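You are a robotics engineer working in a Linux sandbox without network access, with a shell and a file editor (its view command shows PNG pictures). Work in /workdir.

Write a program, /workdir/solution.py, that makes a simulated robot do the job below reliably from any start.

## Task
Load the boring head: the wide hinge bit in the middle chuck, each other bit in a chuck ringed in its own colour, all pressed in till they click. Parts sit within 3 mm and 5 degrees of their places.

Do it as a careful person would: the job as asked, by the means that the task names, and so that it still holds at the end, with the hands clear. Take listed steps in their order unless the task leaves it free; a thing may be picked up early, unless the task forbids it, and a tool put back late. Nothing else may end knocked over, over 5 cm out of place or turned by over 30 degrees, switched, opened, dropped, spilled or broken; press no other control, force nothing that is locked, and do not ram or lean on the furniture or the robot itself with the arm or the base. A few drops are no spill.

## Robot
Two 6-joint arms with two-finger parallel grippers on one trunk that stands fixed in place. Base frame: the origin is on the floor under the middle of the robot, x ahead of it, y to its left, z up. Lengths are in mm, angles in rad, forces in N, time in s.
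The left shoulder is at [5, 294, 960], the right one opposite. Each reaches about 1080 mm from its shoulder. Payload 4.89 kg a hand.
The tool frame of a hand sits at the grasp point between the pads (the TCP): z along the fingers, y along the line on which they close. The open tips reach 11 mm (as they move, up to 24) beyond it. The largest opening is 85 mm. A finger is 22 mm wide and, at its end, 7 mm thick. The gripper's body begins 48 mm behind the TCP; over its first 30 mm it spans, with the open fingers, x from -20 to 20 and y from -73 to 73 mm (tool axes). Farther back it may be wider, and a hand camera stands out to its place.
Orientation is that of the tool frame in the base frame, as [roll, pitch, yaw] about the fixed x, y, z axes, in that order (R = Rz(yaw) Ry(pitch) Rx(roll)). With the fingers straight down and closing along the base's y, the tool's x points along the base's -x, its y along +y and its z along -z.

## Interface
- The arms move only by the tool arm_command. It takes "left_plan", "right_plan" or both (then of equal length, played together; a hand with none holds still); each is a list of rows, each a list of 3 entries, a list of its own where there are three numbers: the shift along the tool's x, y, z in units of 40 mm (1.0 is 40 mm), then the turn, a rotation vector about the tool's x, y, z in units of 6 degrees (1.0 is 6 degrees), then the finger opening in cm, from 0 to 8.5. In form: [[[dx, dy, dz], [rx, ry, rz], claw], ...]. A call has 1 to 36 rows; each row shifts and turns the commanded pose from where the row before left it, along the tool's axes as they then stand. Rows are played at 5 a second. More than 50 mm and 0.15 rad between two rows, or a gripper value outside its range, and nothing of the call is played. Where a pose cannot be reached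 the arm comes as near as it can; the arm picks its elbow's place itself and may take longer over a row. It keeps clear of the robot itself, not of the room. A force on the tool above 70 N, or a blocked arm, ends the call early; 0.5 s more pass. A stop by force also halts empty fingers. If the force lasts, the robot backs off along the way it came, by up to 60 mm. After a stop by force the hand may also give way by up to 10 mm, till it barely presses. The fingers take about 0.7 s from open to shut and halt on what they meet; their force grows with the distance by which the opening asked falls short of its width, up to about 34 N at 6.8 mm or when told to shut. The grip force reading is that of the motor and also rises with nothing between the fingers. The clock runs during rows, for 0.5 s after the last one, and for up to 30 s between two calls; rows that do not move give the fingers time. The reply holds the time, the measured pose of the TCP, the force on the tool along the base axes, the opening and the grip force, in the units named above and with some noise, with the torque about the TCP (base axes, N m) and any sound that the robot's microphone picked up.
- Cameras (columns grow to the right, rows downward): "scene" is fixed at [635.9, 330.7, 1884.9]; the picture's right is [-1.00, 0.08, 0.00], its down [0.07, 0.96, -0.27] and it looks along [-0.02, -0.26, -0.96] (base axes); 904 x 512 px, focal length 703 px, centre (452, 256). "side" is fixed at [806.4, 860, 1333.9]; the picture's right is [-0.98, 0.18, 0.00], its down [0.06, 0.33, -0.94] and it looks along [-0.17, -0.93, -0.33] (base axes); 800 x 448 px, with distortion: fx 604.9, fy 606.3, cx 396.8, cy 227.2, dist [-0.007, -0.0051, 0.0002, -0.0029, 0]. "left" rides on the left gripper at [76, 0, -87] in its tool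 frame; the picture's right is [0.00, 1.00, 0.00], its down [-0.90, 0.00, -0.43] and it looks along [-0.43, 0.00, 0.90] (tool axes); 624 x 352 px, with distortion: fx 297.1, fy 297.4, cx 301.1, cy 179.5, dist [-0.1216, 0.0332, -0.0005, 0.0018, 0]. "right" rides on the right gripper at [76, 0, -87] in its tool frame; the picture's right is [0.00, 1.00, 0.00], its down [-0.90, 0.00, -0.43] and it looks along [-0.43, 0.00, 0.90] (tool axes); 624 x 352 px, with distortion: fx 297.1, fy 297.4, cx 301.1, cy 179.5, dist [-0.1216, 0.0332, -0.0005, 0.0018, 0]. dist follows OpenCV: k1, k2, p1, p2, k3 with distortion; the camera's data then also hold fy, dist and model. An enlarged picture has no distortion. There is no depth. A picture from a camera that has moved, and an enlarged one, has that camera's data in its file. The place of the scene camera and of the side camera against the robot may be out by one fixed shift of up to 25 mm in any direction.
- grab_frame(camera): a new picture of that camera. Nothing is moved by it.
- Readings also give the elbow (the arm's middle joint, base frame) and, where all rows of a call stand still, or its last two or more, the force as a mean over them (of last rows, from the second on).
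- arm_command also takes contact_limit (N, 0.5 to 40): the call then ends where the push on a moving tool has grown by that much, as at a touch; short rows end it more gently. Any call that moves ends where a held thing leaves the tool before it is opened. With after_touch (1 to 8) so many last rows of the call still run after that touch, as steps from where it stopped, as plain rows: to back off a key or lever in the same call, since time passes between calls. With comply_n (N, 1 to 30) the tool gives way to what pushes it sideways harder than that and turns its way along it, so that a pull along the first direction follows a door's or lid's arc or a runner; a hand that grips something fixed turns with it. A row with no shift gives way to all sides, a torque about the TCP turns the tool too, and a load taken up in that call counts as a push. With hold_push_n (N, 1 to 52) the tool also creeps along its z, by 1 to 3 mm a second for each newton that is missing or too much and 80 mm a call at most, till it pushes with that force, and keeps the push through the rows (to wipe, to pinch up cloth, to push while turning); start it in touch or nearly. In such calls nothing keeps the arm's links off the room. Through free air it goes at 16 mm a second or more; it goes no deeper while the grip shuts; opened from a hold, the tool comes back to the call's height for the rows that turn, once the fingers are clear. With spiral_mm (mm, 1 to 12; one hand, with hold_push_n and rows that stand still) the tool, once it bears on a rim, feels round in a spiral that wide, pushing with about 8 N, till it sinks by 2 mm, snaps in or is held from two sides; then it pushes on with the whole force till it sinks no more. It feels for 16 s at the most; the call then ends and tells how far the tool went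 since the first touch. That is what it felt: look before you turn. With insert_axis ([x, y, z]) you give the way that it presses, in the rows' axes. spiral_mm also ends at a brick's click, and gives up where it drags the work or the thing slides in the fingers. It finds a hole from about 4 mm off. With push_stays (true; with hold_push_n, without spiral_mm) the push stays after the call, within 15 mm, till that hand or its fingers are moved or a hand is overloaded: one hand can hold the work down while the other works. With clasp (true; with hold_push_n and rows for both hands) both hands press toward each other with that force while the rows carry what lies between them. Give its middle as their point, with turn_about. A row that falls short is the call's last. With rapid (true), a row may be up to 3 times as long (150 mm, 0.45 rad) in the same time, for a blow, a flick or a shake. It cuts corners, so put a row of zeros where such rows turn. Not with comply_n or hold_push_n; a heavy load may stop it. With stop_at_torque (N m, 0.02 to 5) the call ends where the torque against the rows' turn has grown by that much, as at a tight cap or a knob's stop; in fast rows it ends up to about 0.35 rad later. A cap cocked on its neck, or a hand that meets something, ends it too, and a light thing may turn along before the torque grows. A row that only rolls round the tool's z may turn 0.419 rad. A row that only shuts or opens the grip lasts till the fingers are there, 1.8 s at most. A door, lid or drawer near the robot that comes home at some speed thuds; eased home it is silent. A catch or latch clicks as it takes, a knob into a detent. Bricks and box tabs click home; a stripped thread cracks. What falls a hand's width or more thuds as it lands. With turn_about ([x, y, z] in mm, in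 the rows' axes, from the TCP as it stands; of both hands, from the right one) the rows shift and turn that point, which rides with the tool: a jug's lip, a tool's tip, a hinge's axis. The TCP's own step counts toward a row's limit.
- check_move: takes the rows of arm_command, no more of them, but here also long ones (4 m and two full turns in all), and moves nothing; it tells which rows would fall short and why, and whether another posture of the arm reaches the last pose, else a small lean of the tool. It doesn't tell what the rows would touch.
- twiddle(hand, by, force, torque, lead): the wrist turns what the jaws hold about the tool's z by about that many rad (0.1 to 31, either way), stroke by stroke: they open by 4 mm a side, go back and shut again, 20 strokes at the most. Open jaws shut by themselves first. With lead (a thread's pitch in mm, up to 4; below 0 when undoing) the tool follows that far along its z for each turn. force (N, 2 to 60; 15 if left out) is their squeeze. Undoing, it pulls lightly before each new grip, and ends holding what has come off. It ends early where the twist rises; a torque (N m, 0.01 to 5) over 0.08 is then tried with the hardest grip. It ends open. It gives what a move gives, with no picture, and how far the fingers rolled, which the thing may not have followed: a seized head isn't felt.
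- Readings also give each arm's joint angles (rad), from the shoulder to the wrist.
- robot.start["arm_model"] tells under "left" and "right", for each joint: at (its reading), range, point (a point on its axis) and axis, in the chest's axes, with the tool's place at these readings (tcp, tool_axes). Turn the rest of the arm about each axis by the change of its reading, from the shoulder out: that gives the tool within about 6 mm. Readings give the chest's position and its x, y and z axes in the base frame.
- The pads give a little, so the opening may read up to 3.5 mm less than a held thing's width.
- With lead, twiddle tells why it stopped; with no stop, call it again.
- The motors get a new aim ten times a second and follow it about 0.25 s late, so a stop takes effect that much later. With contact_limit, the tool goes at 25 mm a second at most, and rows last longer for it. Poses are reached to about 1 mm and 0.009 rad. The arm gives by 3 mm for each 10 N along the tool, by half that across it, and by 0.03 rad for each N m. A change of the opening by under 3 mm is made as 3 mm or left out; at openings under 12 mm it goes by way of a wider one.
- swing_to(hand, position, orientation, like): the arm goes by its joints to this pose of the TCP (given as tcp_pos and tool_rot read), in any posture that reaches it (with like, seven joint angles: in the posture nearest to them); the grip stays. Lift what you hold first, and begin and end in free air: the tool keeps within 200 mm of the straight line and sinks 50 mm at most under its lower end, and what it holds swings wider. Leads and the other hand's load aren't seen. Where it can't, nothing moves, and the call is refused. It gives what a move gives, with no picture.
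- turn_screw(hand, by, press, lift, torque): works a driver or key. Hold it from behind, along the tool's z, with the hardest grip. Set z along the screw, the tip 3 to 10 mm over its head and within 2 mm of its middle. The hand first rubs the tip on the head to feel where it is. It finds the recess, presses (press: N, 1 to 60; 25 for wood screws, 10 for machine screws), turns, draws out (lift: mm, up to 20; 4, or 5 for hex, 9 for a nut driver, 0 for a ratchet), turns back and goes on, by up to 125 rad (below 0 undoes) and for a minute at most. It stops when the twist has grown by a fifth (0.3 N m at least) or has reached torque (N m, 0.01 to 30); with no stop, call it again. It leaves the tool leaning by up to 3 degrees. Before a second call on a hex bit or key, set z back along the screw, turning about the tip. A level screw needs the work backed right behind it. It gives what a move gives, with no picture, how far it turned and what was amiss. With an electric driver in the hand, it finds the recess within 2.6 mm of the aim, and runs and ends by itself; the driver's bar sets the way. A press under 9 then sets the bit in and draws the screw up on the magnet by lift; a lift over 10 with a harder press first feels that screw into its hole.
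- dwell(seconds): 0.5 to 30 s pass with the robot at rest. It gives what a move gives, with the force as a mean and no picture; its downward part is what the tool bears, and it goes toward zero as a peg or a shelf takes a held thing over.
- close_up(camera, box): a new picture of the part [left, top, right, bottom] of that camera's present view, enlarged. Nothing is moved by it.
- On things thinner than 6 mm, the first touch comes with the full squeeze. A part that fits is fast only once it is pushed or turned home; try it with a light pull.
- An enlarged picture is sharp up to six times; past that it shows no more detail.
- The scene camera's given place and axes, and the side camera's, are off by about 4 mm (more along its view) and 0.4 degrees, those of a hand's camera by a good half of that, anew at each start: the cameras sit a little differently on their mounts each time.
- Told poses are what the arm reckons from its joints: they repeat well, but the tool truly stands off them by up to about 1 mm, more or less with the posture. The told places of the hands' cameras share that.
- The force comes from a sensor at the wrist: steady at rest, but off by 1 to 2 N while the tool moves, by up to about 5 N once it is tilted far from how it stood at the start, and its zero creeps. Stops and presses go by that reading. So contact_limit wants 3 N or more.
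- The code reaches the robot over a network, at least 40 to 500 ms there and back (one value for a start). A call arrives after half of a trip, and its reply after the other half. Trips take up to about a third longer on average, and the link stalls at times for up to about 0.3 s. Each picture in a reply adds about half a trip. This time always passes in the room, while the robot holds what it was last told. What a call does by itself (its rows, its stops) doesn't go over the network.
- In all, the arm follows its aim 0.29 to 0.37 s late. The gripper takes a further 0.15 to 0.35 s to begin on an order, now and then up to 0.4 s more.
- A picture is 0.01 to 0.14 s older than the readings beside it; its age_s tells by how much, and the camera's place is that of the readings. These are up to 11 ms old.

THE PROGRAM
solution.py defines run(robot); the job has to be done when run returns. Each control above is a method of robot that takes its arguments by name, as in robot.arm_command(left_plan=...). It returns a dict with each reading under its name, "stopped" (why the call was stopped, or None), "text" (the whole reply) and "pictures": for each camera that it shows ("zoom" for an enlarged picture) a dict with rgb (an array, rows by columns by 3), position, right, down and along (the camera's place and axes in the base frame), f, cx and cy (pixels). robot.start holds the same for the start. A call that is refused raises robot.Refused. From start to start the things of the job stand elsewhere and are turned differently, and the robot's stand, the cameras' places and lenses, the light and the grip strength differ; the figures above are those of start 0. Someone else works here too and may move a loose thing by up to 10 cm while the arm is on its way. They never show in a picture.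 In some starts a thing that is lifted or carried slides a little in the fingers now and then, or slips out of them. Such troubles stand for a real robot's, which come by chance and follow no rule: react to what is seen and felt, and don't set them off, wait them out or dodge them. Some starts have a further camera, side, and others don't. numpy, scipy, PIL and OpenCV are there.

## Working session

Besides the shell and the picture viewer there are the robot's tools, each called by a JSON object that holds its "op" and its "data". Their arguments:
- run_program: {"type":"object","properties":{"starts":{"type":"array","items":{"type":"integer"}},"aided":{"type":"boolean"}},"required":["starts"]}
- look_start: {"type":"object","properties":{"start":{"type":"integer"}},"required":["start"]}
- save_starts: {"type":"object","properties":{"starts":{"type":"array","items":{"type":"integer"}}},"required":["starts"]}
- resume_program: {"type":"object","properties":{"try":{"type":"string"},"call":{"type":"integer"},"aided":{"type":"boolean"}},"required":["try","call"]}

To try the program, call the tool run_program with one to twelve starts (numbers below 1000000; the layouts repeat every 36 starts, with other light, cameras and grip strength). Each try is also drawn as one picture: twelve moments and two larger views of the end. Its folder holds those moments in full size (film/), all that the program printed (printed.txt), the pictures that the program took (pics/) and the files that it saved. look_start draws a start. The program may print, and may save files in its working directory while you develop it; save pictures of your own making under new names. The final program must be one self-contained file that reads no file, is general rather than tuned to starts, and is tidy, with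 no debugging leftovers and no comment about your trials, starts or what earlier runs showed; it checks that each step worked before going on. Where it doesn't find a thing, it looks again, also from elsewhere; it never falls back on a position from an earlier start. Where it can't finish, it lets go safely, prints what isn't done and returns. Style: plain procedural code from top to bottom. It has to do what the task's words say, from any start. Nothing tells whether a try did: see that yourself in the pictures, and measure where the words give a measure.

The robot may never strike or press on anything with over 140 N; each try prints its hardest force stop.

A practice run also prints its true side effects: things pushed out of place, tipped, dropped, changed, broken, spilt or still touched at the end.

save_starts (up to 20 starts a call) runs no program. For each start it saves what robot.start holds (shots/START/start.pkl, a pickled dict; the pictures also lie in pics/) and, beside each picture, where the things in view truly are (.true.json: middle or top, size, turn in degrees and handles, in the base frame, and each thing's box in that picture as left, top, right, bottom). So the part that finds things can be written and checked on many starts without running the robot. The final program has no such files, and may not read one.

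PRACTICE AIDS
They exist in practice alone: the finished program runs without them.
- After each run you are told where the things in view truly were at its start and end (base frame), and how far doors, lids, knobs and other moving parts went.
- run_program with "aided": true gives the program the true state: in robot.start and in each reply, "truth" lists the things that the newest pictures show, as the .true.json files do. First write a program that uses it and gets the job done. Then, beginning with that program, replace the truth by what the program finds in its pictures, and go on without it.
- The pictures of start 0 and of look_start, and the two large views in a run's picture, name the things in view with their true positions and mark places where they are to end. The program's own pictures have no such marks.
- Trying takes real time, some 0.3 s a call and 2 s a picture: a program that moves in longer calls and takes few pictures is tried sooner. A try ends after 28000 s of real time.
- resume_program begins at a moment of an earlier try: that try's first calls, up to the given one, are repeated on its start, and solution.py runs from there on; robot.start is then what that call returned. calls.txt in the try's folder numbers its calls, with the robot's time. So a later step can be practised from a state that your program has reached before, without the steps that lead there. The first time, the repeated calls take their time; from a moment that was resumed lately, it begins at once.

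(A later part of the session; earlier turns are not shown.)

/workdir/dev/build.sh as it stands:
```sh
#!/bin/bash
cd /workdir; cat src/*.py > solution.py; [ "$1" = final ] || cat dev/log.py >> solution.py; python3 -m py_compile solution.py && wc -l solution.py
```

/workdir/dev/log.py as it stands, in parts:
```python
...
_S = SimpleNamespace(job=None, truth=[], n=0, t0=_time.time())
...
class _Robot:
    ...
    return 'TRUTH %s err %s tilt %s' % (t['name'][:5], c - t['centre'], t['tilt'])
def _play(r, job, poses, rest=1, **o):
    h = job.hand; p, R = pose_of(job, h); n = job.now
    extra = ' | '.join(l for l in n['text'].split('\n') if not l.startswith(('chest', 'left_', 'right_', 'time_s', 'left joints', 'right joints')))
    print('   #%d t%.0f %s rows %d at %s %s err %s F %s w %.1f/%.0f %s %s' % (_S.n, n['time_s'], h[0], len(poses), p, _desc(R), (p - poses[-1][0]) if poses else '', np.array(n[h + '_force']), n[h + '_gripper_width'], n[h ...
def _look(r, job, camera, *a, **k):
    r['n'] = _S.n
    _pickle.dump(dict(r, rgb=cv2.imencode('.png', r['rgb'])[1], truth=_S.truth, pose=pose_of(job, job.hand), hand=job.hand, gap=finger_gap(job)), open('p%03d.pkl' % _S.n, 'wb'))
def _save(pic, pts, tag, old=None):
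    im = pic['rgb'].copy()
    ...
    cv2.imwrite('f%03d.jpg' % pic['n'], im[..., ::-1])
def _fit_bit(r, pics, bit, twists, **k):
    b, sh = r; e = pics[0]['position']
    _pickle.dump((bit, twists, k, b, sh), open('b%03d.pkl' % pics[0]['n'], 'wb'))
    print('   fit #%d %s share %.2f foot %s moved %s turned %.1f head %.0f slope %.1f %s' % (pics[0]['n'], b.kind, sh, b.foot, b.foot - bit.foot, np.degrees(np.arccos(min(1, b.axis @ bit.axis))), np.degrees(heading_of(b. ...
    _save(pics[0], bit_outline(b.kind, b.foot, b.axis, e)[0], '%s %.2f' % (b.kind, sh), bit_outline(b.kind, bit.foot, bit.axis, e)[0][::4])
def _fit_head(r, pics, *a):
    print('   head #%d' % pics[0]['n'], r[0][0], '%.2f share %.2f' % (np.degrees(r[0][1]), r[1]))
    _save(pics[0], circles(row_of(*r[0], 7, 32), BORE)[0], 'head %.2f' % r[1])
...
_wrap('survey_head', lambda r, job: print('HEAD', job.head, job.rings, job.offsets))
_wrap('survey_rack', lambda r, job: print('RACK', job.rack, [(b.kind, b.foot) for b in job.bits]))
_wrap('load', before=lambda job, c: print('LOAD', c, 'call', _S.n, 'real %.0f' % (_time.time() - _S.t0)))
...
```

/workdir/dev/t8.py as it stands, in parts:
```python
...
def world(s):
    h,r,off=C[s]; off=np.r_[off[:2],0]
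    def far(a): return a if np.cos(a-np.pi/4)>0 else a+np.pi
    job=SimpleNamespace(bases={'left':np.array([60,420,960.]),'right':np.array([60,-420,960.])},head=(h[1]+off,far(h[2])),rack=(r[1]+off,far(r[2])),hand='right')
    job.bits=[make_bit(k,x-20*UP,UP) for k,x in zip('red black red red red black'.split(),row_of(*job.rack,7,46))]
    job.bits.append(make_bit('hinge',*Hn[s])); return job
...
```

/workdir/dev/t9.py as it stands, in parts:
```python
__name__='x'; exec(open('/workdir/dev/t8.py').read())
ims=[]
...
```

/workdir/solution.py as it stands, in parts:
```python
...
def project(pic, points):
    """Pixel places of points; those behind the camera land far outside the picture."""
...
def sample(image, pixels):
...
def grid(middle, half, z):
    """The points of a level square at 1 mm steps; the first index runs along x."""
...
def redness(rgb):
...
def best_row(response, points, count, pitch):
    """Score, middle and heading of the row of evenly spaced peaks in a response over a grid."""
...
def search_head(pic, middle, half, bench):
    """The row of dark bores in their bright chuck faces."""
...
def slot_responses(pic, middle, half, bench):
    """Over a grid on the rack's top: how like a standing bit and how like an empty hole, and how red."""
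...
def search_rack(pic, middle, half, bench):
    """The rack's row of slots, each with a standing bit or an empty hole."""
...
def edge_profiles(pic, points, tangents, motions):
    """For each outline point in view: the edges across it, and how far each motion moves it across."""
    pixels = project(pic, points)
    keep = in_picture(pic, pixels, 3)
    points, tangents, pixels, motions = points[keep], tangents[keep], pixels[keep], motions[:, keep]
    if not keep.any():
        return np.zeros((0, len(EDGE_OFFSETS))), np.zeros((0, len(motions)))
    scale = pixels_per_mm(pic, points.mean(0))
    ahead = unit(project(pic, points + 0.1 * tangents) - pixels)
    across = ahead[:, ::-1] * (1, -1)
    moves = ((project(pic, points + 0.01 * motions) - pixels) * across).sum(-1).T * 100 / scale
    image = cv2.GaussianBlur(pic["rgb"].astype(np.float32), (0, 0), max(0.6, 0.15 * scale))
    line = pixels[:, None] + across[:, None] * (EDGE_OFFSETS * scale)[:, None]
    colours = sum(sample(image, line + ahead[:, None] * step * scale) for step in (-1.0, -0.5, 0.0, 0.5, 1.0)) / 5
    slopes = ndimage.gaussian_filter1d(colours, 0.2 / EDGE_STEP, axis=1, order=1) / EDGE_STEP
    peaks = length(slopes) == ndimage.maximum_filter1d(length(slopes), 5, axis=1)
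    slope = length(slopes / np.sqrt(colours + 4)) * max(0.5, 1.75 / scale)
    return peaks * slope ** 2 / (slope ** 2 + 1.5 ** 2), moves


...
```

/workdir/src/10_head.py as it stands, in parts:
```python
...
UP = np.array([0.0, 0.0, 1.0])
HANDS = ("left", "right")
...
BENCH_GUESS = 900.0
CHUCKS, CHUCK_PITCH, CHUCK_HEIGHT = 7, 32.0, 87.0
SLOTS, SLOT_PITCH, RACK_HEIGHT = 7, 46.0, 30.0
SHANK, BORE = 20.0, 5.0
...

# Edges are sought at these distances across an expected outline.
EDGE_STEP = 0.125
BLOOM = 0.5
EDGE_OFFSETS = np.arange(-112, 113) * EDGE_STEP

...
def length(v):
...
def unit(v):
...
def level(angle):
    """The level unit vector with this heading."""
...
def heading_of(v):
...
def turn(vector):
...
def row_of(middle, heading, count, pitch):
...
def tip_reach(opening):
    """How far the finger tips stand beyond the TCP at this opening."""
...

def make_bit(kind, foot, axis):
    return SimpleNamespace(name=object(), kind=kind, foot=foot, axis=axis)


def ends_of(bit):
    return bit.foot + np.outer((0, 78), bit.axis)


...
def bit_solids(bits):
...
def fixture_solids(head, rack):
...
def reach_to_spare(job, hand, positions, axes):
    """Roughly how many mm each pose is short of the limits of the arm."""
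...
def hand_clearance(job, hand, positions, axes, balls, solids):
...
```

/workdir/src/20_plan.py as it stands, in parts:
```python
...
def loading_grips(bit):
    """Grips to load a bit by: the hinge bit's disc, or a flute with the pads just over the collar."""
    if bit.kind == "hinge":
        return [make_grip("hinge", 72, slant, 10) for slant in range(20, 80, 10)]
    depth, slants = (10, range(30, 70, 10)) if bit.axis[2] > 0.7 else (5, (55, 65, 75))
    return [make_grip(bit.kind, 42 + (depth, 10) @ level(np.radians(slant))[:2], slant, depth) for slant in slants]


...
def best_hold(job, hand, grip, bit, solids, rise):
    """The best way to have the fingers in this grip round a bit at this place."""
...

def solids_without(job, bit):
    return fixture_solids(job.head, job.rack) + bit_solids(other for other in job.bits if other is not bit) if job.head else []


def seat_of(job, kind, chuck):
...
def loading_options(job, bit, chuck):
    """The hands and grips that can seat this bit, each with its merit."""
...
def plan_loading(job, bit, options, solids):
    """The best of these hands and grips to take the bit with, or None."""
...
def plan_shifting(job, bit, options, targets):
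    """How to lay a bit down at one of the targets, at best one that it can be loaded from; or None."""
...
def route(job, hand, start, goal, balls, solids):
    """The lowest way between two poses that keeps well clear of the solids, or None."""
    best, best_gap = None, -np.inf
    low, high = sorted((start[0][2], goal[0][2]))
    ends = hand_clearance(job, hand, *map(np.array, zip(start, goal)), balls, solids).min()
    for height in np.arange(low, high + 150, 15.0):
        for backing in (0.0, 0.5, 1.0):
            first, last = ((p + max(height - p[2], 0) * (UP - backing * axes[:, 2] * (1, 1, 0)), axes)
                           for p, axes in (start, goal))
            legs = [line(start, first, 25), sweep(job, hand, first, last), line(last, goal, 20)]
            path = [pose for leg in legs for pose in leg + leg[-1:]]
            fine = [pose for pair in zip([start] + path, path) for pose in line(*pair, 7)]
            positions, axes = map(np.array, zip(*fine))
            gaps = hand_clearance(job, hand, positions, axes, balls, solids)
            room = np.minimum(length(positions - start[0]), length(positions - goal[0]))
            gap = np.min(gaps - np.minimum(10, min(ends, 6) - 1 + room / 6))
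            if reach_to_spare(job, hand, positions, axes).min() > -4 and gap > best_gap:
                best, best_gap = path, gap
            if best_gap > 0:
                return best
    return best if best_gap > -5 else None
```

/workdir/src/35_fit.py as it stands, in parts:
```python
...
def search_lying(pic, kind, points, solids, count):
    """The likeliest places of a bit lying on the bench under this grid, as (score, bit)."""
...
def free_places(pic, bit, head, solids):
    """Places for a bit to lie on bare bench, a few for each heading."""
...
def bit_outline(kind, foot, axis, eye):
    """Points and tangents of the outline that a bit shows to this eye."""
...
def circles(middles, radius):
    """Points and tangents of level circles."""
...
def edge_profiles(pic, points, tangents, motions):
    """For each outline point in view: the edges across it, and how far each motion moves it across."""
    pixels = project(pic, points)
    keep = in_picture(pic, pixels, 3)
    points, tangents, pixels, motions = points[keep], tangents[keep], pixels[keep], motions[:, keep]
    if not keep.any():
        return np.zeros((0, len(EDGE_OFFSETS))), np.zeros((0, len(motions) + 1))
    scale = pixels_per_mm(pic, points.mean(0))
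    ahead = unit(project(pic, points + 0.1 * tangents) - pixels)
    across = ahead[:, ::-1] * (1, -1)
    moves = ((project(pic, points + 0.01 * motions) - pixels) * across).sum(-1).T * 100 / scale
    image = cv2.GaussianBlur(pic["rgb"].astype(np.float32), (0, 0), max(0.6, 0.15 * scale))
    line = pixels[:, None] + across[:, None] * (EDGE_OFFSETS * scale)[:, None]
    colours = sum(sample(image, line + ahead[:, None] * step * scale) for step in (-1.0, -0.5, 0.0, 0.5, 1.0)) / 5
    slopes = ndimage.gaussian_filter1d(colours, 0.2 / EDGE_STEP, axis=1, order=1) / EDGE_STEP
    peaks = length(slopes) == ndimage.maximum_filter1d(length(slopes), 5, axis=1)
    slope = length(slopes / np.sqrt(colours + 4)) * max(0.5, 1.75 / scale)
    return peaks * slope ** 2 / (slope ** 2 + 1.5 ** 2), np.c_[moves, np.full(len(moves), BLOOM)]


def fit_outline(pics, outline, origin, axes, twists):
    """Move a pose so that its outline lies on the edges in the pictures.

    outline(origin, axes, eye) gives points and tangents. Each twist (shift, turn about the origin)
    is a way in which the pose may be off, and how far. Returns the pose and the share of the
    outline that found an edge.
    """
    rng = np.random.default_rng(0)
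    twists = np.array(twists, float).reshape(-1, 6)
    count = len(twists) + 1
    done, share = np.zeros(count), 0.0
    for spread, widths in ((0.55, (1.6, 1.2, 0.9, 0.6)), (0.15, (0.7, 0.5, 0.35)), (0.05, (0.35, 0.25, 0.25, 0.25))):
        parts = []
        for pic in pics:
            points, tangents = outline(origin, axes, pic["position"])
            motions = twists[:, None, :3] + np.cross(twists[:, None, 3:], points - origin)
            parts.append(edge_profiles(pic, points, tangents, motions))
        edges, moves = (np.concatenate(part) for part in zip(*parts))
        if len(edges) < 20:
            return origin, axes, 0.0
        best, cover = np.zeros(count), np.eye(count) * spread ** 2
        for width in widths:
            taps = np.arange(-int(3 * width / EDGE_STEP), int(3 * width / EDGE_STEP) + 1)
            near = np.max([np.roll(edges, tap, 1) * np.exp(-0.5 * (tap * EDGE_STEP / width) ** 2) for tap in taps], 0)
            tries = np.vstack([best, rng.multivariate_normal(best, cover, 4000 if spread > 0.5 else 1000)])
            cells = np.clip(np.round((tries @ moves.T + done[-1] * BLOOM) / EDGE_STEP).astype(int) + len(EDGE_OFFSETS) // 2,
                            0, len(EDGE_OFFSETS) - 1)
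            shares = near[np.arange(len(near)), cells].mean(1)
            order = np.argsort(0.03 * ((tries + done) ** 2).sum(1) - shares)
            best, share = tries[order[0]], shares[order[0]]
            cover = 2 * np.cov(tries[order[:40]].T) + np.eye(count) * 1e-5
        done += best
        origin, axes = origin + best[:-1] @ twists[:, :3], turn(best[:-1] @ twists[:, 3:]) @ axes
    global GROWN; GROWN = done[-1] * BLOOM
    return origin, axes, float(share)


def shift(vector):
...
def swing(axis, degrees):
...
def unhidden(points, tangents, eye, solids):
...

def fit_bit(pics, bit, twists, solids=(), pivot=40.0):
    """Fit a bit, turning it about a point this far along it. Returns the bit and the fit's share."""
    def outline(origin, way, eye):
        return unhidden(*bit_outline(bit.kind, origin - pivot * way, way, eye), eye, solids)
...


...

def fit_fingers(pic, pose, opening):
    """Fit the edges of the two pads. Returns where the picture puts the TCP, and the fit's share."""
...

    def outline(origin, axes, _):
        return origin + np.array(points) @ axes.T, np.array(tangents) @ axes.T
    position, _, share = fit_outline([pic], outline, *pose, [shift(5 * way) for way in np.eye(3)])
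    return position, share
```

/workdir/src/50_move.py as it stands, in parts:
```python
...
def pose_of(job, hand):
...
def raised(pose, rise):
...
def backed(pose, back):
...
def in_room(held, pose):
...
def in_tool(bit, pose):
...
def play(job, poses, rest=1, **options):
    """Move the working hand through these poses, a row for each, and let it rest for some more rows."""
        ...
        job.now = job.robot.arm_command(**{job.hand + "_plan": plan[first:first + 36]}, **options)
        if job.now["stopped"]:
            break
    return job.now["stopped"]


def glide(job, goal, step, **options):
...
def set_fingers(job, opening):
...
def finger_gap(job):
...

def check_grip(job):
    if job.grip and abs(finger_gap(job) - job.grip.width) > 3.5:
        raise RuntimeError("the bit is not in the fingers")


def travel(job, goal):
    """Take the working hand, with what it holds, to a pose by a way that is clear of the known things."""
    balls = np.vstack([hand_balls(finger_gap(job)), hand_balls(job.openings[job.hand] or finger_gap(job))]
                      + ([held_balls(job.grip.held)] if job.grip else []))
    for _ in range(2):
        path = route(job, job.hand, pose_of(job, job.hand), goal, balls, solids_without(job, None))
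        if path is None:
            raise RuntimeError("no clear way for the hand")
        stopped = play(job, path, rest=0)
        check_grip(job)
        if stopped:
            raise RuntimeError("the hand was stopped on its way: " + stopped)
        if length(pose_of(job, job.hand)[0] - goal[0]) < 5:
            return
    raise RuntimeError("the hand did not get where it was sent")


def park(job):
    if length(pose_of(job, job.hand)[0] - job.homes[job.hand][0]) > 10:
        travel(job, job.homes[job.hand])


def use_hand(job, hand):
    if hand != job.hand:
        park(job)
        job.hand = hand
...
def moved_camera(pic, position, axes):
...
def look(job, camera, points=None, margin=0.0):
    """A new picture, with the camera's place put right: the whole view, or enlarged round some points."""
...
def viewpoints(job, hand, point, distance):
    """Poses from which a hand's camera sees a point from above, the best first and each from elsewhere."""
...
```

View /workdir/dev/m.jpg

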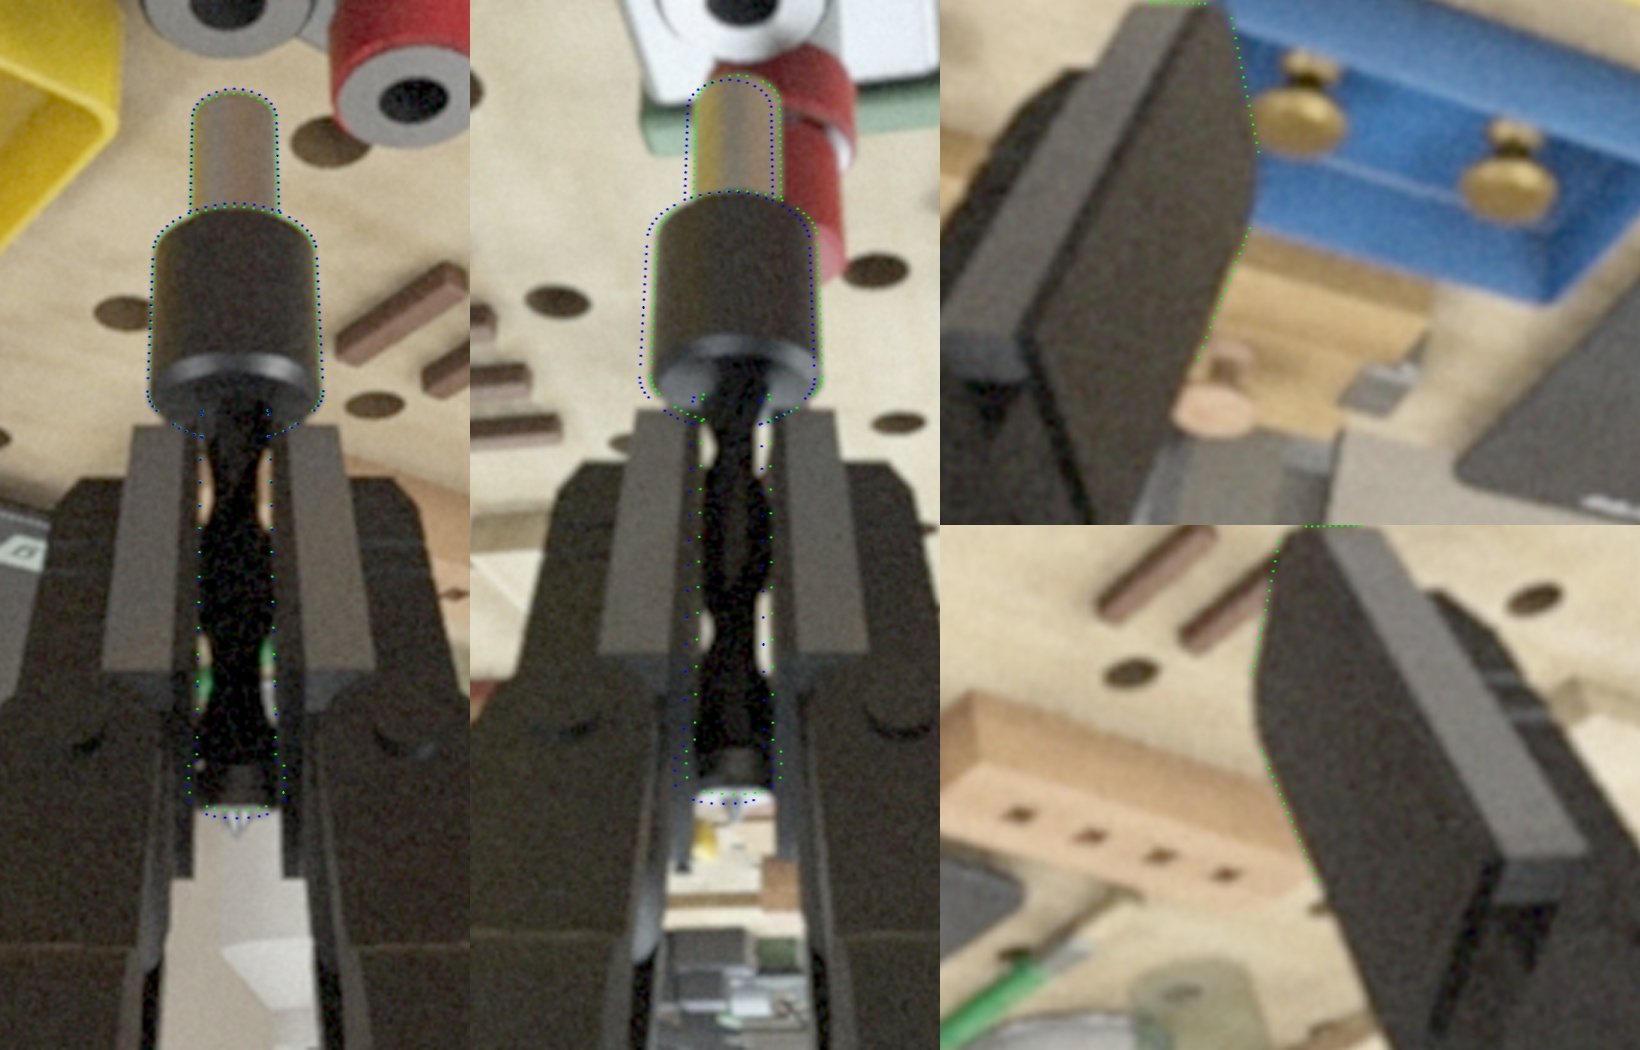

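```bash
cd /workdir; python3 - <<'E'
s=open('src/10_head.py').read()
s=s.replace('BLOOM = 0.5\n','')
s=s.replace('''def make_bit(kind, foot, axis):
    return SimpleNamespace(name=object(), kind=kind, foot=foot, axis=axis)
''','''def make_bit(kind, foot, axis):
    return SimpleNamespace(kind=kind, foot=foot, axis=axis)


def stands(bit):
    return bit.axis[2] > 0.7
''')
open('src/10_head.py','w').write(s)

s=open('src/20_plan.py').read()
s=s.replace('if bit.axis[2] > 0.7 else','if stands(bit) else')
s=s.replace('''def solids_without(job, bit):
    return fixture_solids(job.head, job.rack) + bit_solids(other for other in job.bits if other is not bit) if job.head else []
''','''def known_solids(job, but=None):
    bits = [bit for bit in [*job.loose, *job.placed.values()] if bit is not but]
    return fixture_solids(job.head, job.rack) + bit_solids(bits) if job.head else []
''').replace('solids_without','known_solids')
s=s.replace('''        for backing in (0.0, 0.5, 1.0):
            first, last = ((p + max(height - p[2], 0) * (UP - backing * axes[:, 2] * (1, 1, 0)), axes)
                           for p, axes in (start, goal))
''','''        for backing, pulling in ((0, 0), (0.5, 0), (1, 0), (0, 0.6), (0.3, 1.2)):
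            first, last = ((p + max(height - p[2], 0) * (UP + (pulling * unit(job.bases[hand] - p) - backing * axes[:, 2]) * (1, 1, 0)), axes)
                           for p, axes in (start, goal))
''')
s=s.replace('''            gaps = hand_clearance(job, hand, positions, axes, balls, solids)
            room =''','''            if reach_to_spare(job, hand, positions, axes).min() < -4:
                continue
            gaps = hand_clearance(job, hand, positions, axes, balls, solids)
            room =''').replace('''            if reach_to_spare(job, hand, positions, axes).min() > -4 and gap > best_gap:''','''            if gap > best_gap:''')
open('src/20_plan.py','w').write(s)

s=open('src/35_fit.py').read()
s=s.replace('''np.c_[moves, np.full(len(moves), BLOOM)]''','moves').replace('np.zeros((0, len(motions) + 1))','np.zeros((0, len(motions)))')
s=s.replace('def fit_outline(pics, outline, origin, axes, twists):','def fit_outline(pic, outline, origin, axes, twists, shrinking=0.5):')
s=s.replace('''lies on the edges in the pictures.

    outline(origin, axes, eye) gives points and tangents. Each twist (shift, turn about the origin)
    is a way in which the pose may be off, and how far. Returns the pose and the share of the
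    outline that found an edge.''','''lies on the edges in a picture.

    outline(origin, axes) gives points and tangents. Each twist (shift, turn about the origin) is a
    way in which the pose may be off, and how far; blur may also shrink the outline all round.
    Returns the pose and the share of the outline that found an edge.''')
s=s.replace('''        parts = []
        for pic in pics:
            points, tangents = outline(origin, axes, pic["position"])
            motions = twists[:, None, :3] + np.cross(twists[:, None, 3:], points - origin)
            parts.append(edge_profiles(pic, points, tangents, motions))
        edges, moves = (np.concatenate(part) for part in zip(*parts))
        if len(edges) < 20:
            return origin, axes, 0.0
''','''        points, tangents = outline(origin, axes)
        motions = twists[:, None, :3] + np.cross(twists[:, None, 3:], points - origin)
        edges, moves = edge_profiles(pic, points, tangents, motions)
        if len(edges) < 40:
            return origin, axes, 0.0
        moves = np.c_[moves, np.full(len(moves), shrinking)]
''')
s=s.replace('done[-1] * BLOOM) /','done[-1] * shrinking) /').replace('    global GROWN; GROWN = done[-1] * BLOOM\n','')
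a=s.index('def fit_bit('); b=s.index('def fit_fingers(')
s=s[:a]+'''def fit_bit(pic, bit, twists, solids, pivot=40.0):
    """Fit a bit, turning it about a point this far along it. Returns the bit and the fit's share."""
    def outline(origin, way):
        return unhidden(*bit_outline(bit.kind, origin - pivot * way, way, pic["position"]), pic["position"], solids)
    origin, axis, share = fit_outline(pic, outline, bit.foot + pivot * bit.axis, bit.axis, twists)
    return make_bit(bit.kind, origin - pivot * axis, axis), share


def fit_lying(pic, bit, solids):
    twists = [shift(5 * level(0.0)), shift(5 * level(np.pi / 2)), shift(2.5 * UP),
              swing(UP, 6.5), swing(unit(np.cross(UP, bit.axis)), 4)]
    return fit_bit(pic, bit, twists, solids)


def fit_head(pic, head, reach):
    """Fit the row of bores. Returns the head and the fit's share."""
    def outline(middle, way):
        return circles(row_of(middle, heading_of(way), CHUCKS, CHUCK_PITCH), BORE)
    twists = [shift(reach * way) for way in np.eye(3)] + [swing(UP, reach / 3)]
    middle, way, share = fit_outline(pic, outline, head[0], level(head[1]), twists)
    return (middle, heading_of(way)), share


def fit_rack(pic, rack, filled):
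    """Fit the row of slots, each with a standing bit or an empty hole. Returns the rack and the fit's share."""
    def outline(middle, way):
        parts = [bit_outline("red", slot - SHANK * UP, UP, pic["position"]) if full else circles(slot[None], BORE)
                 for slot, full in zip(row_of(middle, heading_of(way), SLOTS, SLOT_PITCH), filled)]
        points, tangents = (np.concatenate(part) for part in zip(*parts))
        return points[points[:, 2] > middle[2] - 0.1], tangents[points[:, 2] > middle[2] - 0.1]
    twists = [shift(4 * level(0.0)), shift(4 * level(np.pi / 2)), swing(UP, 2)]
    middle, way, share = fit_outline(pic, outline, rack[0], level(rack[1]), twists)
    return (middle, heading_of(way)), share


'''+s[b:]
s=s.replace('def outline(origin, axes, _):','def outline(origin, axes):').replace('fit_outline([pic], outline, *pose, [shift(5 * way) for way in np.eye(3)])','fit_outline(pic, outline, *pose, [shift(5 * way) for way in np.eye(3)], shrinking=0)')
s+='''

def paint_at(pic, points):
    return "red" if np.mean(redness(sample(np.float32(pic["rgb"]), project(pic, points))) > 0.25) > 0.3 else "black"


def paint_round(pic, middle, radius, rises):
    """The colour of an upright ring, on the side that faces the camera."""
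    facing = heading_of(pic["position"] - middle) + np.radians(np.arange(-80, 81, 10.0))
    return paint_at(pic, middle + radius * level(facing) + np.array(rises)[:, None, None] * UP)
'''
s=s.replace('''def paint_at(pic, points):
    return "red" if np.mean(redness(sample(np.float32(pic["rgb"]), project(pic, points))) > 0.25) > 0.3 else "black"


''','').replace('''    return paint_at(pic, middle + radius * level(facing) + np.array(rises)[:, None, None] * UP)''','''    ring = middle + radius * level(facing) + np.array(rises)[:, None, None] * UP
    return "red" if np.mean(redness(sample(np.float32(pic["rgb"]), project(pic, ring))) > 0.25) > 0.3 else "black"''')
open('src/35_fit.py','w').write(s)

s=open('src/50_move.py').read()
s=s.replace('solids_without(job, None)','known_solids(job)')
s=s.replace('''        if job.now["stopped"]:
            break''','''        job.clicked = job.clicked or "snap" in job.now["text"]
        if job.now["stopped"]:
            break''')
s=s.replace('''def check_grip(job):
    if job.grip and abs(finger_gap(job) - job.grip.width) > 3.5:
        raise RuntimeError("the bit is not in the fingers")
''','''def check_grip(job):
    if job.grip and finger_gap(job) < 3:
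        job.grip = None
        raise RuntimeError("the bit is not in the fingers")


def force_on(job):
    return np.array(job.now[job.hand + "_force"])


def zero_force(job):
    play(job, [], rest=3)
    job.idle_force = force_on(job)


def bear_down(job, lowest, firmest):
    """Lower the hand in short steps, giving way sideways, till a click, this height or this force; then ease off."""
    aim = pose_of(job, job.hand)[0]
    for _ in range(20):
        position, axes = pose_of(job, job.hand)
        push = force_on(job) - job.idle_force
        if job.clicked or push[2] > firmest or position[2] < lowest + 1:
            break
        step = 0.3 * np.clip(push, -5, 5) * (1, 1, 0) - min(3.5, position[2] - lowest) * UP
        stopped = play(job, [(position + step, axes)], rest=3)
        aim = pose_of(job, job.hand)[0] if stopped else aim + step
        check_grip(job)
    position, axes = pose_of(job, job.hand)
    glide(job, (2 * position - aim, axes), 6)
''')
open('src/50_move.py','w').write(s)
E
cat > src/60_job.py <<'E'


def find_head(job):
    """Find the head roughly with a fixed camera."""
    for camera in [name for name in ("scene", "side", "scene") if name in job.cameras]:
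        score, *head = search_head(look(job, camera), np.array([750.0, 0, 0]), 400, BENCH_GUESS)
        if score > 0.7:
            return tuple(head)
    raise RuntimeError("the boring head is not to be seen")


def measure_head(job, hand):
    """Put a hand's camera right by the hand's own fingers, and measure the head with it."""
    use_hand(job, hand)
    job.openings[hand] = 85.0
    for viewpoint in viewpoints(job, hand, job.head[0], 150):
        travel(job, viewpoint)
        pic, pose = look(job, hand), pose_of(job, hand)
        position, share = fit_fingers(pic, pose, 85.0)
        if share > 0.6:
            job.offsets[hand] = job.offsets[hand] + pose[1].T @ (pose[0] - position)
            pic = look(job, hand, row_of(*job.head, 2, 200), 45)
            score, *head = search_head(pic, job.head[0], 150, bench_of(job))
            (middle, heading), share = fit_head(pic, head, 5)
            if score > 0.7 and share > 0.5:
                return middle, level(heading) * np.sign(level(heading) @ (job.head[0] - job.bases["right"])), pic
    raise RuntimeError("the chucks are not to be seen from the %s hand" % hand)


def survey_head(job):
    """Measure the head, read its rings, and put the scene camera right by it."""
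    for hand in HANDS[::-1]:
        job.hand = hand
        park(job)
    job.head = find_head(job)
    (seen, _), _ = fit_head(look(job, "scene", row_of(*job.head, 2, 200), 25), job.head, 12)
    middles, ways, pics = zip(*(measure_head(job, hand) for hand in HANDS))
    job.head = np.mean(middles, 0), heading_of(np.mean(ways, 0))
    job.offsets["scene"] = job.offsets["scene"] + job.head[0] - seen
    job.rings = [paint_round(pics[0], chuck, 11.5, (-3, -5, -7)) for chuck in row_of(*job.head, CHUCKS, CHUCK_PITCH)]
    job.rings[CHUCKS // 2] = "hinge"


def bench_of(job):
    return job.head[0][2] - CHUCK_HEIGHT


def cameras_over_bench(job):
    """Bring one camera after another to bear on the bench, and yield it with the square that it is to search."""
    park(job)
    yield "scene", job.head[0], 380
    for along, across in ((0, 1), (1, 1), (-1, 1), (1, 0), (0, -1), (1, -1), (-1, -1), (2, 1)):
        point = job.head[0] + 130 * along * level(job.head[1]) + 90 * across * level(job.head[1] + np.pi / 2) - 60 * UP
        hand = min(HANDS, key=lambda hand: length(point - job.bases[hand]))
        for viewpoint in viewpoints(job, hand, point, 200)[:1]:
            use_hand(job, hand)
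            job.openings[hand] = 85.0
            travel(job, viewpoint)
            yield hand, point, 200


def survey_rack(job):
    """Find the rack and the bits that stand in it."""
    bench = bench_of(job)
    for camera, middle, half in cameras_over_bench(job):
        score, *rack = search_rack(look(job, camera), middle, half, bench)
        if score < 0.5:
            continue
        pic = look(job, camera, row_of(*rack, 2, 300), 45)
        points, bit, hole, red = slot_responses(pic, rack[0], 170, bench)
        score, *rack = best_row(np.maximum(bit, hole), points, SLOTS, SLOT_PITCH)
        nears = [length(points - slot) < 5 for slot in row_of(*rack, SLOTS, SLOT_PITCH)]
        filled = [bit[near].max() > 0.6 for near in nears]
        rack, share = fit_rack(pic, rack, filled)
        if score > 0.6 and share > 0.35:
            job.rack = rack
            job.loose = [make_bit("red" if red[near].max() > 0.25 else "black", slot - SHANK * UP, UP)
                         for slot, near, full in zip(row_of(*rack, SLOTS, SLOT_PITCH), nears, filled) if full]
            return
    raise RuntimeError("the rack is not to be seen")


def find_lying(job, kind):
    """Find a bit that lies on the bench. Places where the hand found nothing count for less."""
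    solids = known_solids(job)
    for camera, middle, half in cameras_over_bench(job):
        found = []
        for score, bit in search_lying(look(job, camera), kind, grid(middle, half, bench_of(job)), solids, 4):
            if all(score > best - 0.7 for best, _ in found):
                bit, share = fit_lying(look(job, camera, ends_of(bit), 30), bit, solids)
                doubt = 0.12 * sum(length(bit.foot - place) < 20 for place in job.misses)
                found += [(score + share - doubt, bit)] * int(share > LEAST_SHARE)
        worth, bit = max(found, key=lambda entry: entry[0], default=(0, None))
        if worth > 1.2:
            job.loose.append(bit)
            return bit
    raise RuntimeError("no %s bit is to be seen" % kind)


def measure_loose(job, bit):
    """See from close by just where a loose bit is."""
    solids = known_solids(job, bit)
    pic = look(job, job.hand, ends_of(bit), 25 if stands(bit) else 45)
    if stands(bit):
        seen, share = fit_bit(pic, bit, [shift(6 * level(0.0)), shift(6 * level(np.pi / 2))], solids)
        share *= paint_round(pic, seen.foot, 9, (25, 30, 35)) == bit.kind
    else:
        guesses = search_lying(pic, bit.kind, grid(ends_of(bit).mean(0), 80, bench_of(job)), solids, 1)
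        seen, share = max((fit_lying(pic, guess, solids) for guess in (bit, guesses[0][1])), key=lambda fit: fit[1])
    if share < LEAST_SHARE:
        job.misses.append(bit.foot)
        raise RuntimeError("the %s bit is not where it was" % bit.kind)
    bit.foot, bit.axis = seen.foot, seen.axis


def measure_grip(job):
    """See whether the bit has slid or turned in the fingers. One view tells its distance badly: slight turns are left out."""
    pose = pose_of(job, job.hand)
    bit, closing = in_room(job.grip.held, pose), pose[1][:, 1]
    pic = look(job, job.hand, ends_of(bit), 25)
    pivot = (pose[0] + 16 * pose[1][:, 2] - bit.foot) @ bit.axis
    across = np.cross(closing, bit.axis)
    slides = [shift(6 * bit.axis), shift(closing), swing(across, 1)]
    seen, share = fit_bit(pic, bit, slides, [], pivot)
    for degrees in (0, -12, 12, -24, 24, -36, 36):
        axis = turn(np.radians(degrees) * closing) @ bit.axis
        guess = make_bit(bit.kind, bit.foot + pivot * (bit.axis - axis), axis)
        if degrees == 0 or share < 0.6:
            turned, better = fit_bit(pic, guess, slides + [shift(3 * across), swing(closing, 7)], [], pivot)
            if better > share + 0.08:
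                seen, share = turned, better
    if share < LEAST_SHARE:
        raise RuntimeError("the %s bit is not to be seen in the fingers" % bit.kind)
    job.grip.held = in_tool(seen, pose)


# ---------------------------------------------------------------- handling the bits

def pick(job, bit, plan):
    """Look at a bit from close by, take it with the planned hand and grip, and lift it."""
    use_hand(job, plan.hand)
    job.openings[job.hand] = plan.pick.opening + 25
    position, axes = plan.pick.pose
    travel(job, backed(plan.pick.pose, min((bench_of(job) + 125 - position[2]) / -axes[2, 2], 110)))
    measure_loose(job, bit)
    hold = best_hold(job, job.hand, plan.grip, bit, known_solids(job, bit), 25)
    if hold.merit == -np.inf:
        raise RuntimeError("the %s bit cannot be taken as planned" % bit.kind)
    job.openings[job.hand] = hold.opening
    travel(job, backed(hold.pose, 45))
    if glide(job, hold.pose, 6, contact_limit=6) and length(pose_of(job, job.hand)[0] - hold.pose[0]) > 2:
        raise RuntimeError("the fingers met something on their way to the bit")
    job.grip = SimpleNamespace(held=in_tool(bit, pose_of(job, job.hand)), width=plan.grip.width)
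    job.loose = [other for other in job.loose if other is not bit]
    set_fingers(job, 0)
    if abs(finger_gap(job) - job.grip.width) > 3.5:
        let_go(job, hold.opening)
        raise RuntimeError("the fingers did not close on the %s bit" % bit.kind)
    glide(job, raised(pose_of(job, job.hand), 30 if stands(bit) else 20), 8)
    check_grip(job)


def let_go(job, opening):
    job.grip = None
    set_fingers(job, opening)
    glide(job, backed(pose_of(job, job.hand), 45), 12)


def lay_down(job, targets):
    """Lower the held bit at the best of these places till the bench takes it. Returns the bit as it lies."""
    holds = [best_hold(job, job.hand, job.grip, target, known_solids(job), 25) for target in targets]
    hold, target = max(zip(holds, targets), key=lambda pair: pair[0].merit, default=(None, None))
    if hold is None or hold.merit == -np.inf:
        raise RuntimeError("there is no place to lay the bit down")
    travel(job, raised(hold.pose, 20))
    felt = glide(job, raised(hold.pose, -8), 2, contact_limit=3)
    check_grip(job)
    if not felt:
        raise RuntimeError("the bench was not felt under the bit")
    let_go(job, hold.opening)
    job.loose.append(target)
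    return target


def depth_in(job, seat):
    return seat.foot[2] + SHANK - in_room(job.grip.held, pose_of(job, job.hand)).foot[2]


def seating_hold(job, seat):
    hold = best_hold(job, job.hand, job.grip, seat, known_solids(job), 45)
    if hold.merit == -np.inf:
        raise RuntimeError("the chuck cannot be reached with the bit as it is held")
    return hold


def enter_chuck(job, seat):
    """Bring the held bit over its chuck and its shank into the bore, by feel if it meets the rim."""
    for _ in range(4):
        travel(job, raised(seating_hold(job, seat).pose, SHANK + 20))
        measure_grip(job)
        hold = seating_hold(job, seat)
        travel(job, raised(hold.pose, SHANK + 12))
        glide(job, raised(hold.pose, SHANK + 3), 5)
        zero_force(job)
        bear_down(job, hold.pose[0][2] + 8, 7)
        if depth_in(job, seat) < 7:
            play(job, [], rest=5, hold_push_n=10, spiral_mm=5, insert_axis=(hold.pose[1].T @ -UP).tolist())
            check_grip(job)
        if depth_in(job, seat) > 7:
            return hold
        glide(job, raised(pose_of(job, job.hand), 15), 8)
    raise RuntimeError("the bit did not go into its chuck")


def press_dowel(job, hold):
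    """Press with the bit in the fingers; if it slides, the pads come to bear on its collar."""
    for firmest in (36, 44, 52):
        bear_down(job, hold.pose[0][2] - 25, firmest)
        if job.clicked:
            break
        set_fingers(job, hold.opening)
        zero_force(job)
        set_fingers(job, 0)
    let_go(job, hold.opening)


def press_hinge(job, seat, hold):
    """Leave the bit standing in the bore and press on its disc, a fingertip on each side of the spur."""
    job.grip = None
    set_fingers(job, hold.opening)
    axes = hold.pose[1]
    home = ends_of(seat)[1] - axes @ (9.5, 0, tip_reach(13) - 1), axes
    glide(job, raised(pose_of(job, job.hand), home[0][2] + 22 - pose_of(job, job.hand)[0][2]), 8)
    set_fingers(job, 13)
    for firmest in (36, 44, 52):
        glide(job, raised(home, 14), 6)
        zero_force(job)
        bear_down(job, home[0][2] - 5, firmest)
        glide(job, raised(home, 20), 8)
        if job.clicked:
            break
    job.openings[job.hand] = 60.0
    glide(job, backed(pose_of(job, job.hand), 30), 12)


def seat_bit(job, chuck):
    """Put the held bit in a chuck, press it till it clicks, let go, and see that it stands there."""
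    seat = seat_of(job, job.grip.held.kind, chuck)
    job.clicked = False
    hold = enter_chuck(job, seat)
    if seat.kind == "hinge":
        press_hinge(job, seat, hold)
    else:
        press_dowel(job, hold)
    twists = [shift(2 * level(0.0)), shift(2 * level(np.pi / 2)), shift(4 * UP)]
    _, share = fit_bit(look(job, job.hand, ends_of(seat), 25), seat, twists, known_solids(job))
    if share < LEAST_SHARE and not job.clicked:
        raise RuntimeError("the %s bit is not in its chuck" % seat.kind)
    job.placed[chuck] = seat
    if job.clicked:
        job.done.add(chuck)


def places_for(job, bit, pic):
    return free_places(pic, bit, job.head, known_solids(job, bit))


def load(job, chuck):
    """Take a bit of the right kind to a chuck. One that lies badly is first laid down where it can be taken well."""
    kind = job.rings[chuck]
    if job.rack is None or kind == "hinge":
        survey_rack(job)
    bits = [bit for bit in job.loose if bit.kind == kind] or [find_lying(job, kind)]
    bit = min(bits, key=lambda bit: length(bit.foot - job.bases["right"]))
    options = loading_options(job, bit, chuck)
    plan = plan_loading(job, bit, options, known_solids(job, bit))
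    for _ in range(3):
        if stands(bit) or plan and plan.merit > -11:
            break
        park(job)
        shifting = plan_shifting(job, bit, options, places_for(job, bit, look(job, "scene")))
        if shifting is None or plan and plan.merit > shifting.merit + 2:
            break
        pick(job, bit, shifting)
        bit = lay_down(job, [shifting.target])
        plan = plan_loading(job, bit, options, known_solids(job, bit))
    if plan is None:
        raise RuntimeError("there is no way to take the %s bit" % kind)
    pick(job, bit, plan)
    seat_bit(job, chuck)


def free_hand(job):
    """After trouble: lay down what the hand holds, draw the hand clear, and forget where the loose things were."""
    if job.grip:
        pose = pose_of(job, job.hand)
        glide(job, raised(pose, 25), 8)
        lay_down(job, places_for(job, in_room(job.grip.held, pose), look(job, "scene")))
    else:
        glide(job, backed(pose_of(job, job.hand), 45), 12)
    park(job)
    job.rack, job.loose = None, []


def start_job(robot):
    start = robot.start
    job = SimpleNamespace(robot=robot, now=start, hand="left", grip=None, clicked=False, idle_force=np.zeros(3),
                          head=None, rings=[], rack=None, loose=[], misses=[], placed={}, done=set(),
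                          cameras=dict(start["pictures"]), homes={}, bases={}, openings={})
    job.offsets = {camera: np.zeros(3) for camera in job.cameras}
    for hand in HANDS:
        position, axes = pose_of(job, hand)
        job.cameras[hand] = moved_camera(job.cameras[hand], -axes.T @ position, axes.T)
        job.bases[hand] = np.add(start["chest position"], start["arm_model"][hand]["point"][0])
        job.homes[hand] = job.bases[hand] * (1, 1.07, 1) + (340, 0, 300), np.diag([-1.0, 1.0, -1.0])
        job.openings[hand] = 85.0
    return job


def attempt(job, step, *arguments):
    """Run a step. Returns whether it went without trouble."""
    try:
        step(job, *arguments)
        return True
    except (RuntimeError, job.robot.Refused) as trouble:
        print("Trouble:", trouble)
        return False


def run(robot):
    job = start_job(robot)
    if any(attempt(job, survey_head) for _ in range(2)):
        # From the far end, so that the hand never leans over a loaded bit, and the wide bit last.
        for chuck in (6, 5, 4, 2, 1, 0, 3):
            for _ in range(5):
                if job.grip or attempt(job, load, chuck):
                    break
                attempt(job, free_hand)
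    attempt(job, park)
    missing = sorted(set(range(CHUCKS)) - job.done)
    print("Not done: no bit has clicked into chucks %s." % missing if missing else "All the bits have clicked in.")
E
python3 - <<'E'
s=open('/workdir/src/10_head.py').read()
s=s.replace('''# Edges are sought at these distances across an expected outline.
''','''# Edges are sought at these distances across an expected outline; a bit counts as seen if this share of it finds one.
LEAST_SHARE = 0.42
''')
open('/workdir/src/10_head.py','w').write(s)
s=open('/workdir/dev/log.py').read()
s=s.replace("def _fit_bit(r, pics, bit, twists, **k):\n    b, sh = r;","def _fit_bit(r, pic, bit, twists, solids, *k):\n    b, sh = r; pics = [pic];").replace("(bit, twists, k, b, sh)","(bit, twists, solids, k, b, sh)")
s=s.replace("    _save(pics[0], bit_outline(b.kind","    if _S.__dict__.get('best', (0, 0))[0] == pic['n'] and _S.best[1] > sh: return\n    _S.best = pic['n'], sh\n    _save(pics[0], bit_outline(b.kind")
s=s.replace("def _fit_head(r, pics, *a):\n","def _fit_head(r, pic, *a):\n    pics = [pic]\n")
s=s.replace("for b in job.bits]))","for b in job.loose]))\n_wrap('fit_rack', lambda r, pic, rack, filled: (print('   rack #%d' % pic['n'], r[0][0], '%.2f share %.2f' % (np.degrees(r[0][1]), r[1]), ''.join('x' if f else 'o' for f in filled), [t['centre'] for t in _S.truth if 'block' in t['name']]), _save(pic, circles(row_of(*r[0], 7, 46), BORE)[0], 'rack %.2f' % r[1])))")
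s=s.replace("    h = job.hand; p, R","    _dump(job)\n    h = job.hand; p, R").replace("    r['n'] = _S.n\n","    r['n'] = _S.n; _dump(job)\n")
s=s.replace("def _play(","""def _dump(job):
    d = {k: v for k, v in job.__dict__.items() if k not in ('robot', 'now', 'cameras')}
    d['cameras'] = {c: dict(p, rgb=p['rgb'].shape) for c, p in job.cameras.items()}
    _pickle.dump(d, open('j%03d.pkl' % _S.n, 'wb'))
def _load(robot, run, n):
    import glob
    d = _pickle.load(open(glob.glob('/workdir/runs/%s/j%03d.pkl' % (run, n))[0], 'rb')); _S.n = n
    d['cameras'] = {c: dict(p, rgb=np.zeros(p['rgb'], 'u1')) for c, p in d['cameras'].items()}
    return SimpleNamespace(robot=_Robot(robot), now=robot.start, **d)
def _play(""",1)
s=s.replace("','.join(o), extra)","','.join(o), extra.replace('; the commanded pose is now the measured one', '').replace('; the commanded pose now lies on the row\\'s line, as far along as the tool got', ''))")
open('/workdir/dev/log.py','w').write(s)
s=open('/workdir/dev/t8.py').read()
s=s.replace('solids_without','known_solids').replace('job.bits','job.loose').replace("hand='right')","hand='right',placed={})")
open('/workdir/dev/t8.py','w').write(s)
s=open('/workdir/dev/t9.py').read()
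s=s.replace('solids_without','known_solids').replace('job.bits','job.loose')
open('/workdir/dev/t9.py','w').write(s)
E
dev/build.sh; python3 -m pyflakes solution.py 2>&1 | head
```

```text
1289 solution.py
python3.13: No module named pyflakes
```

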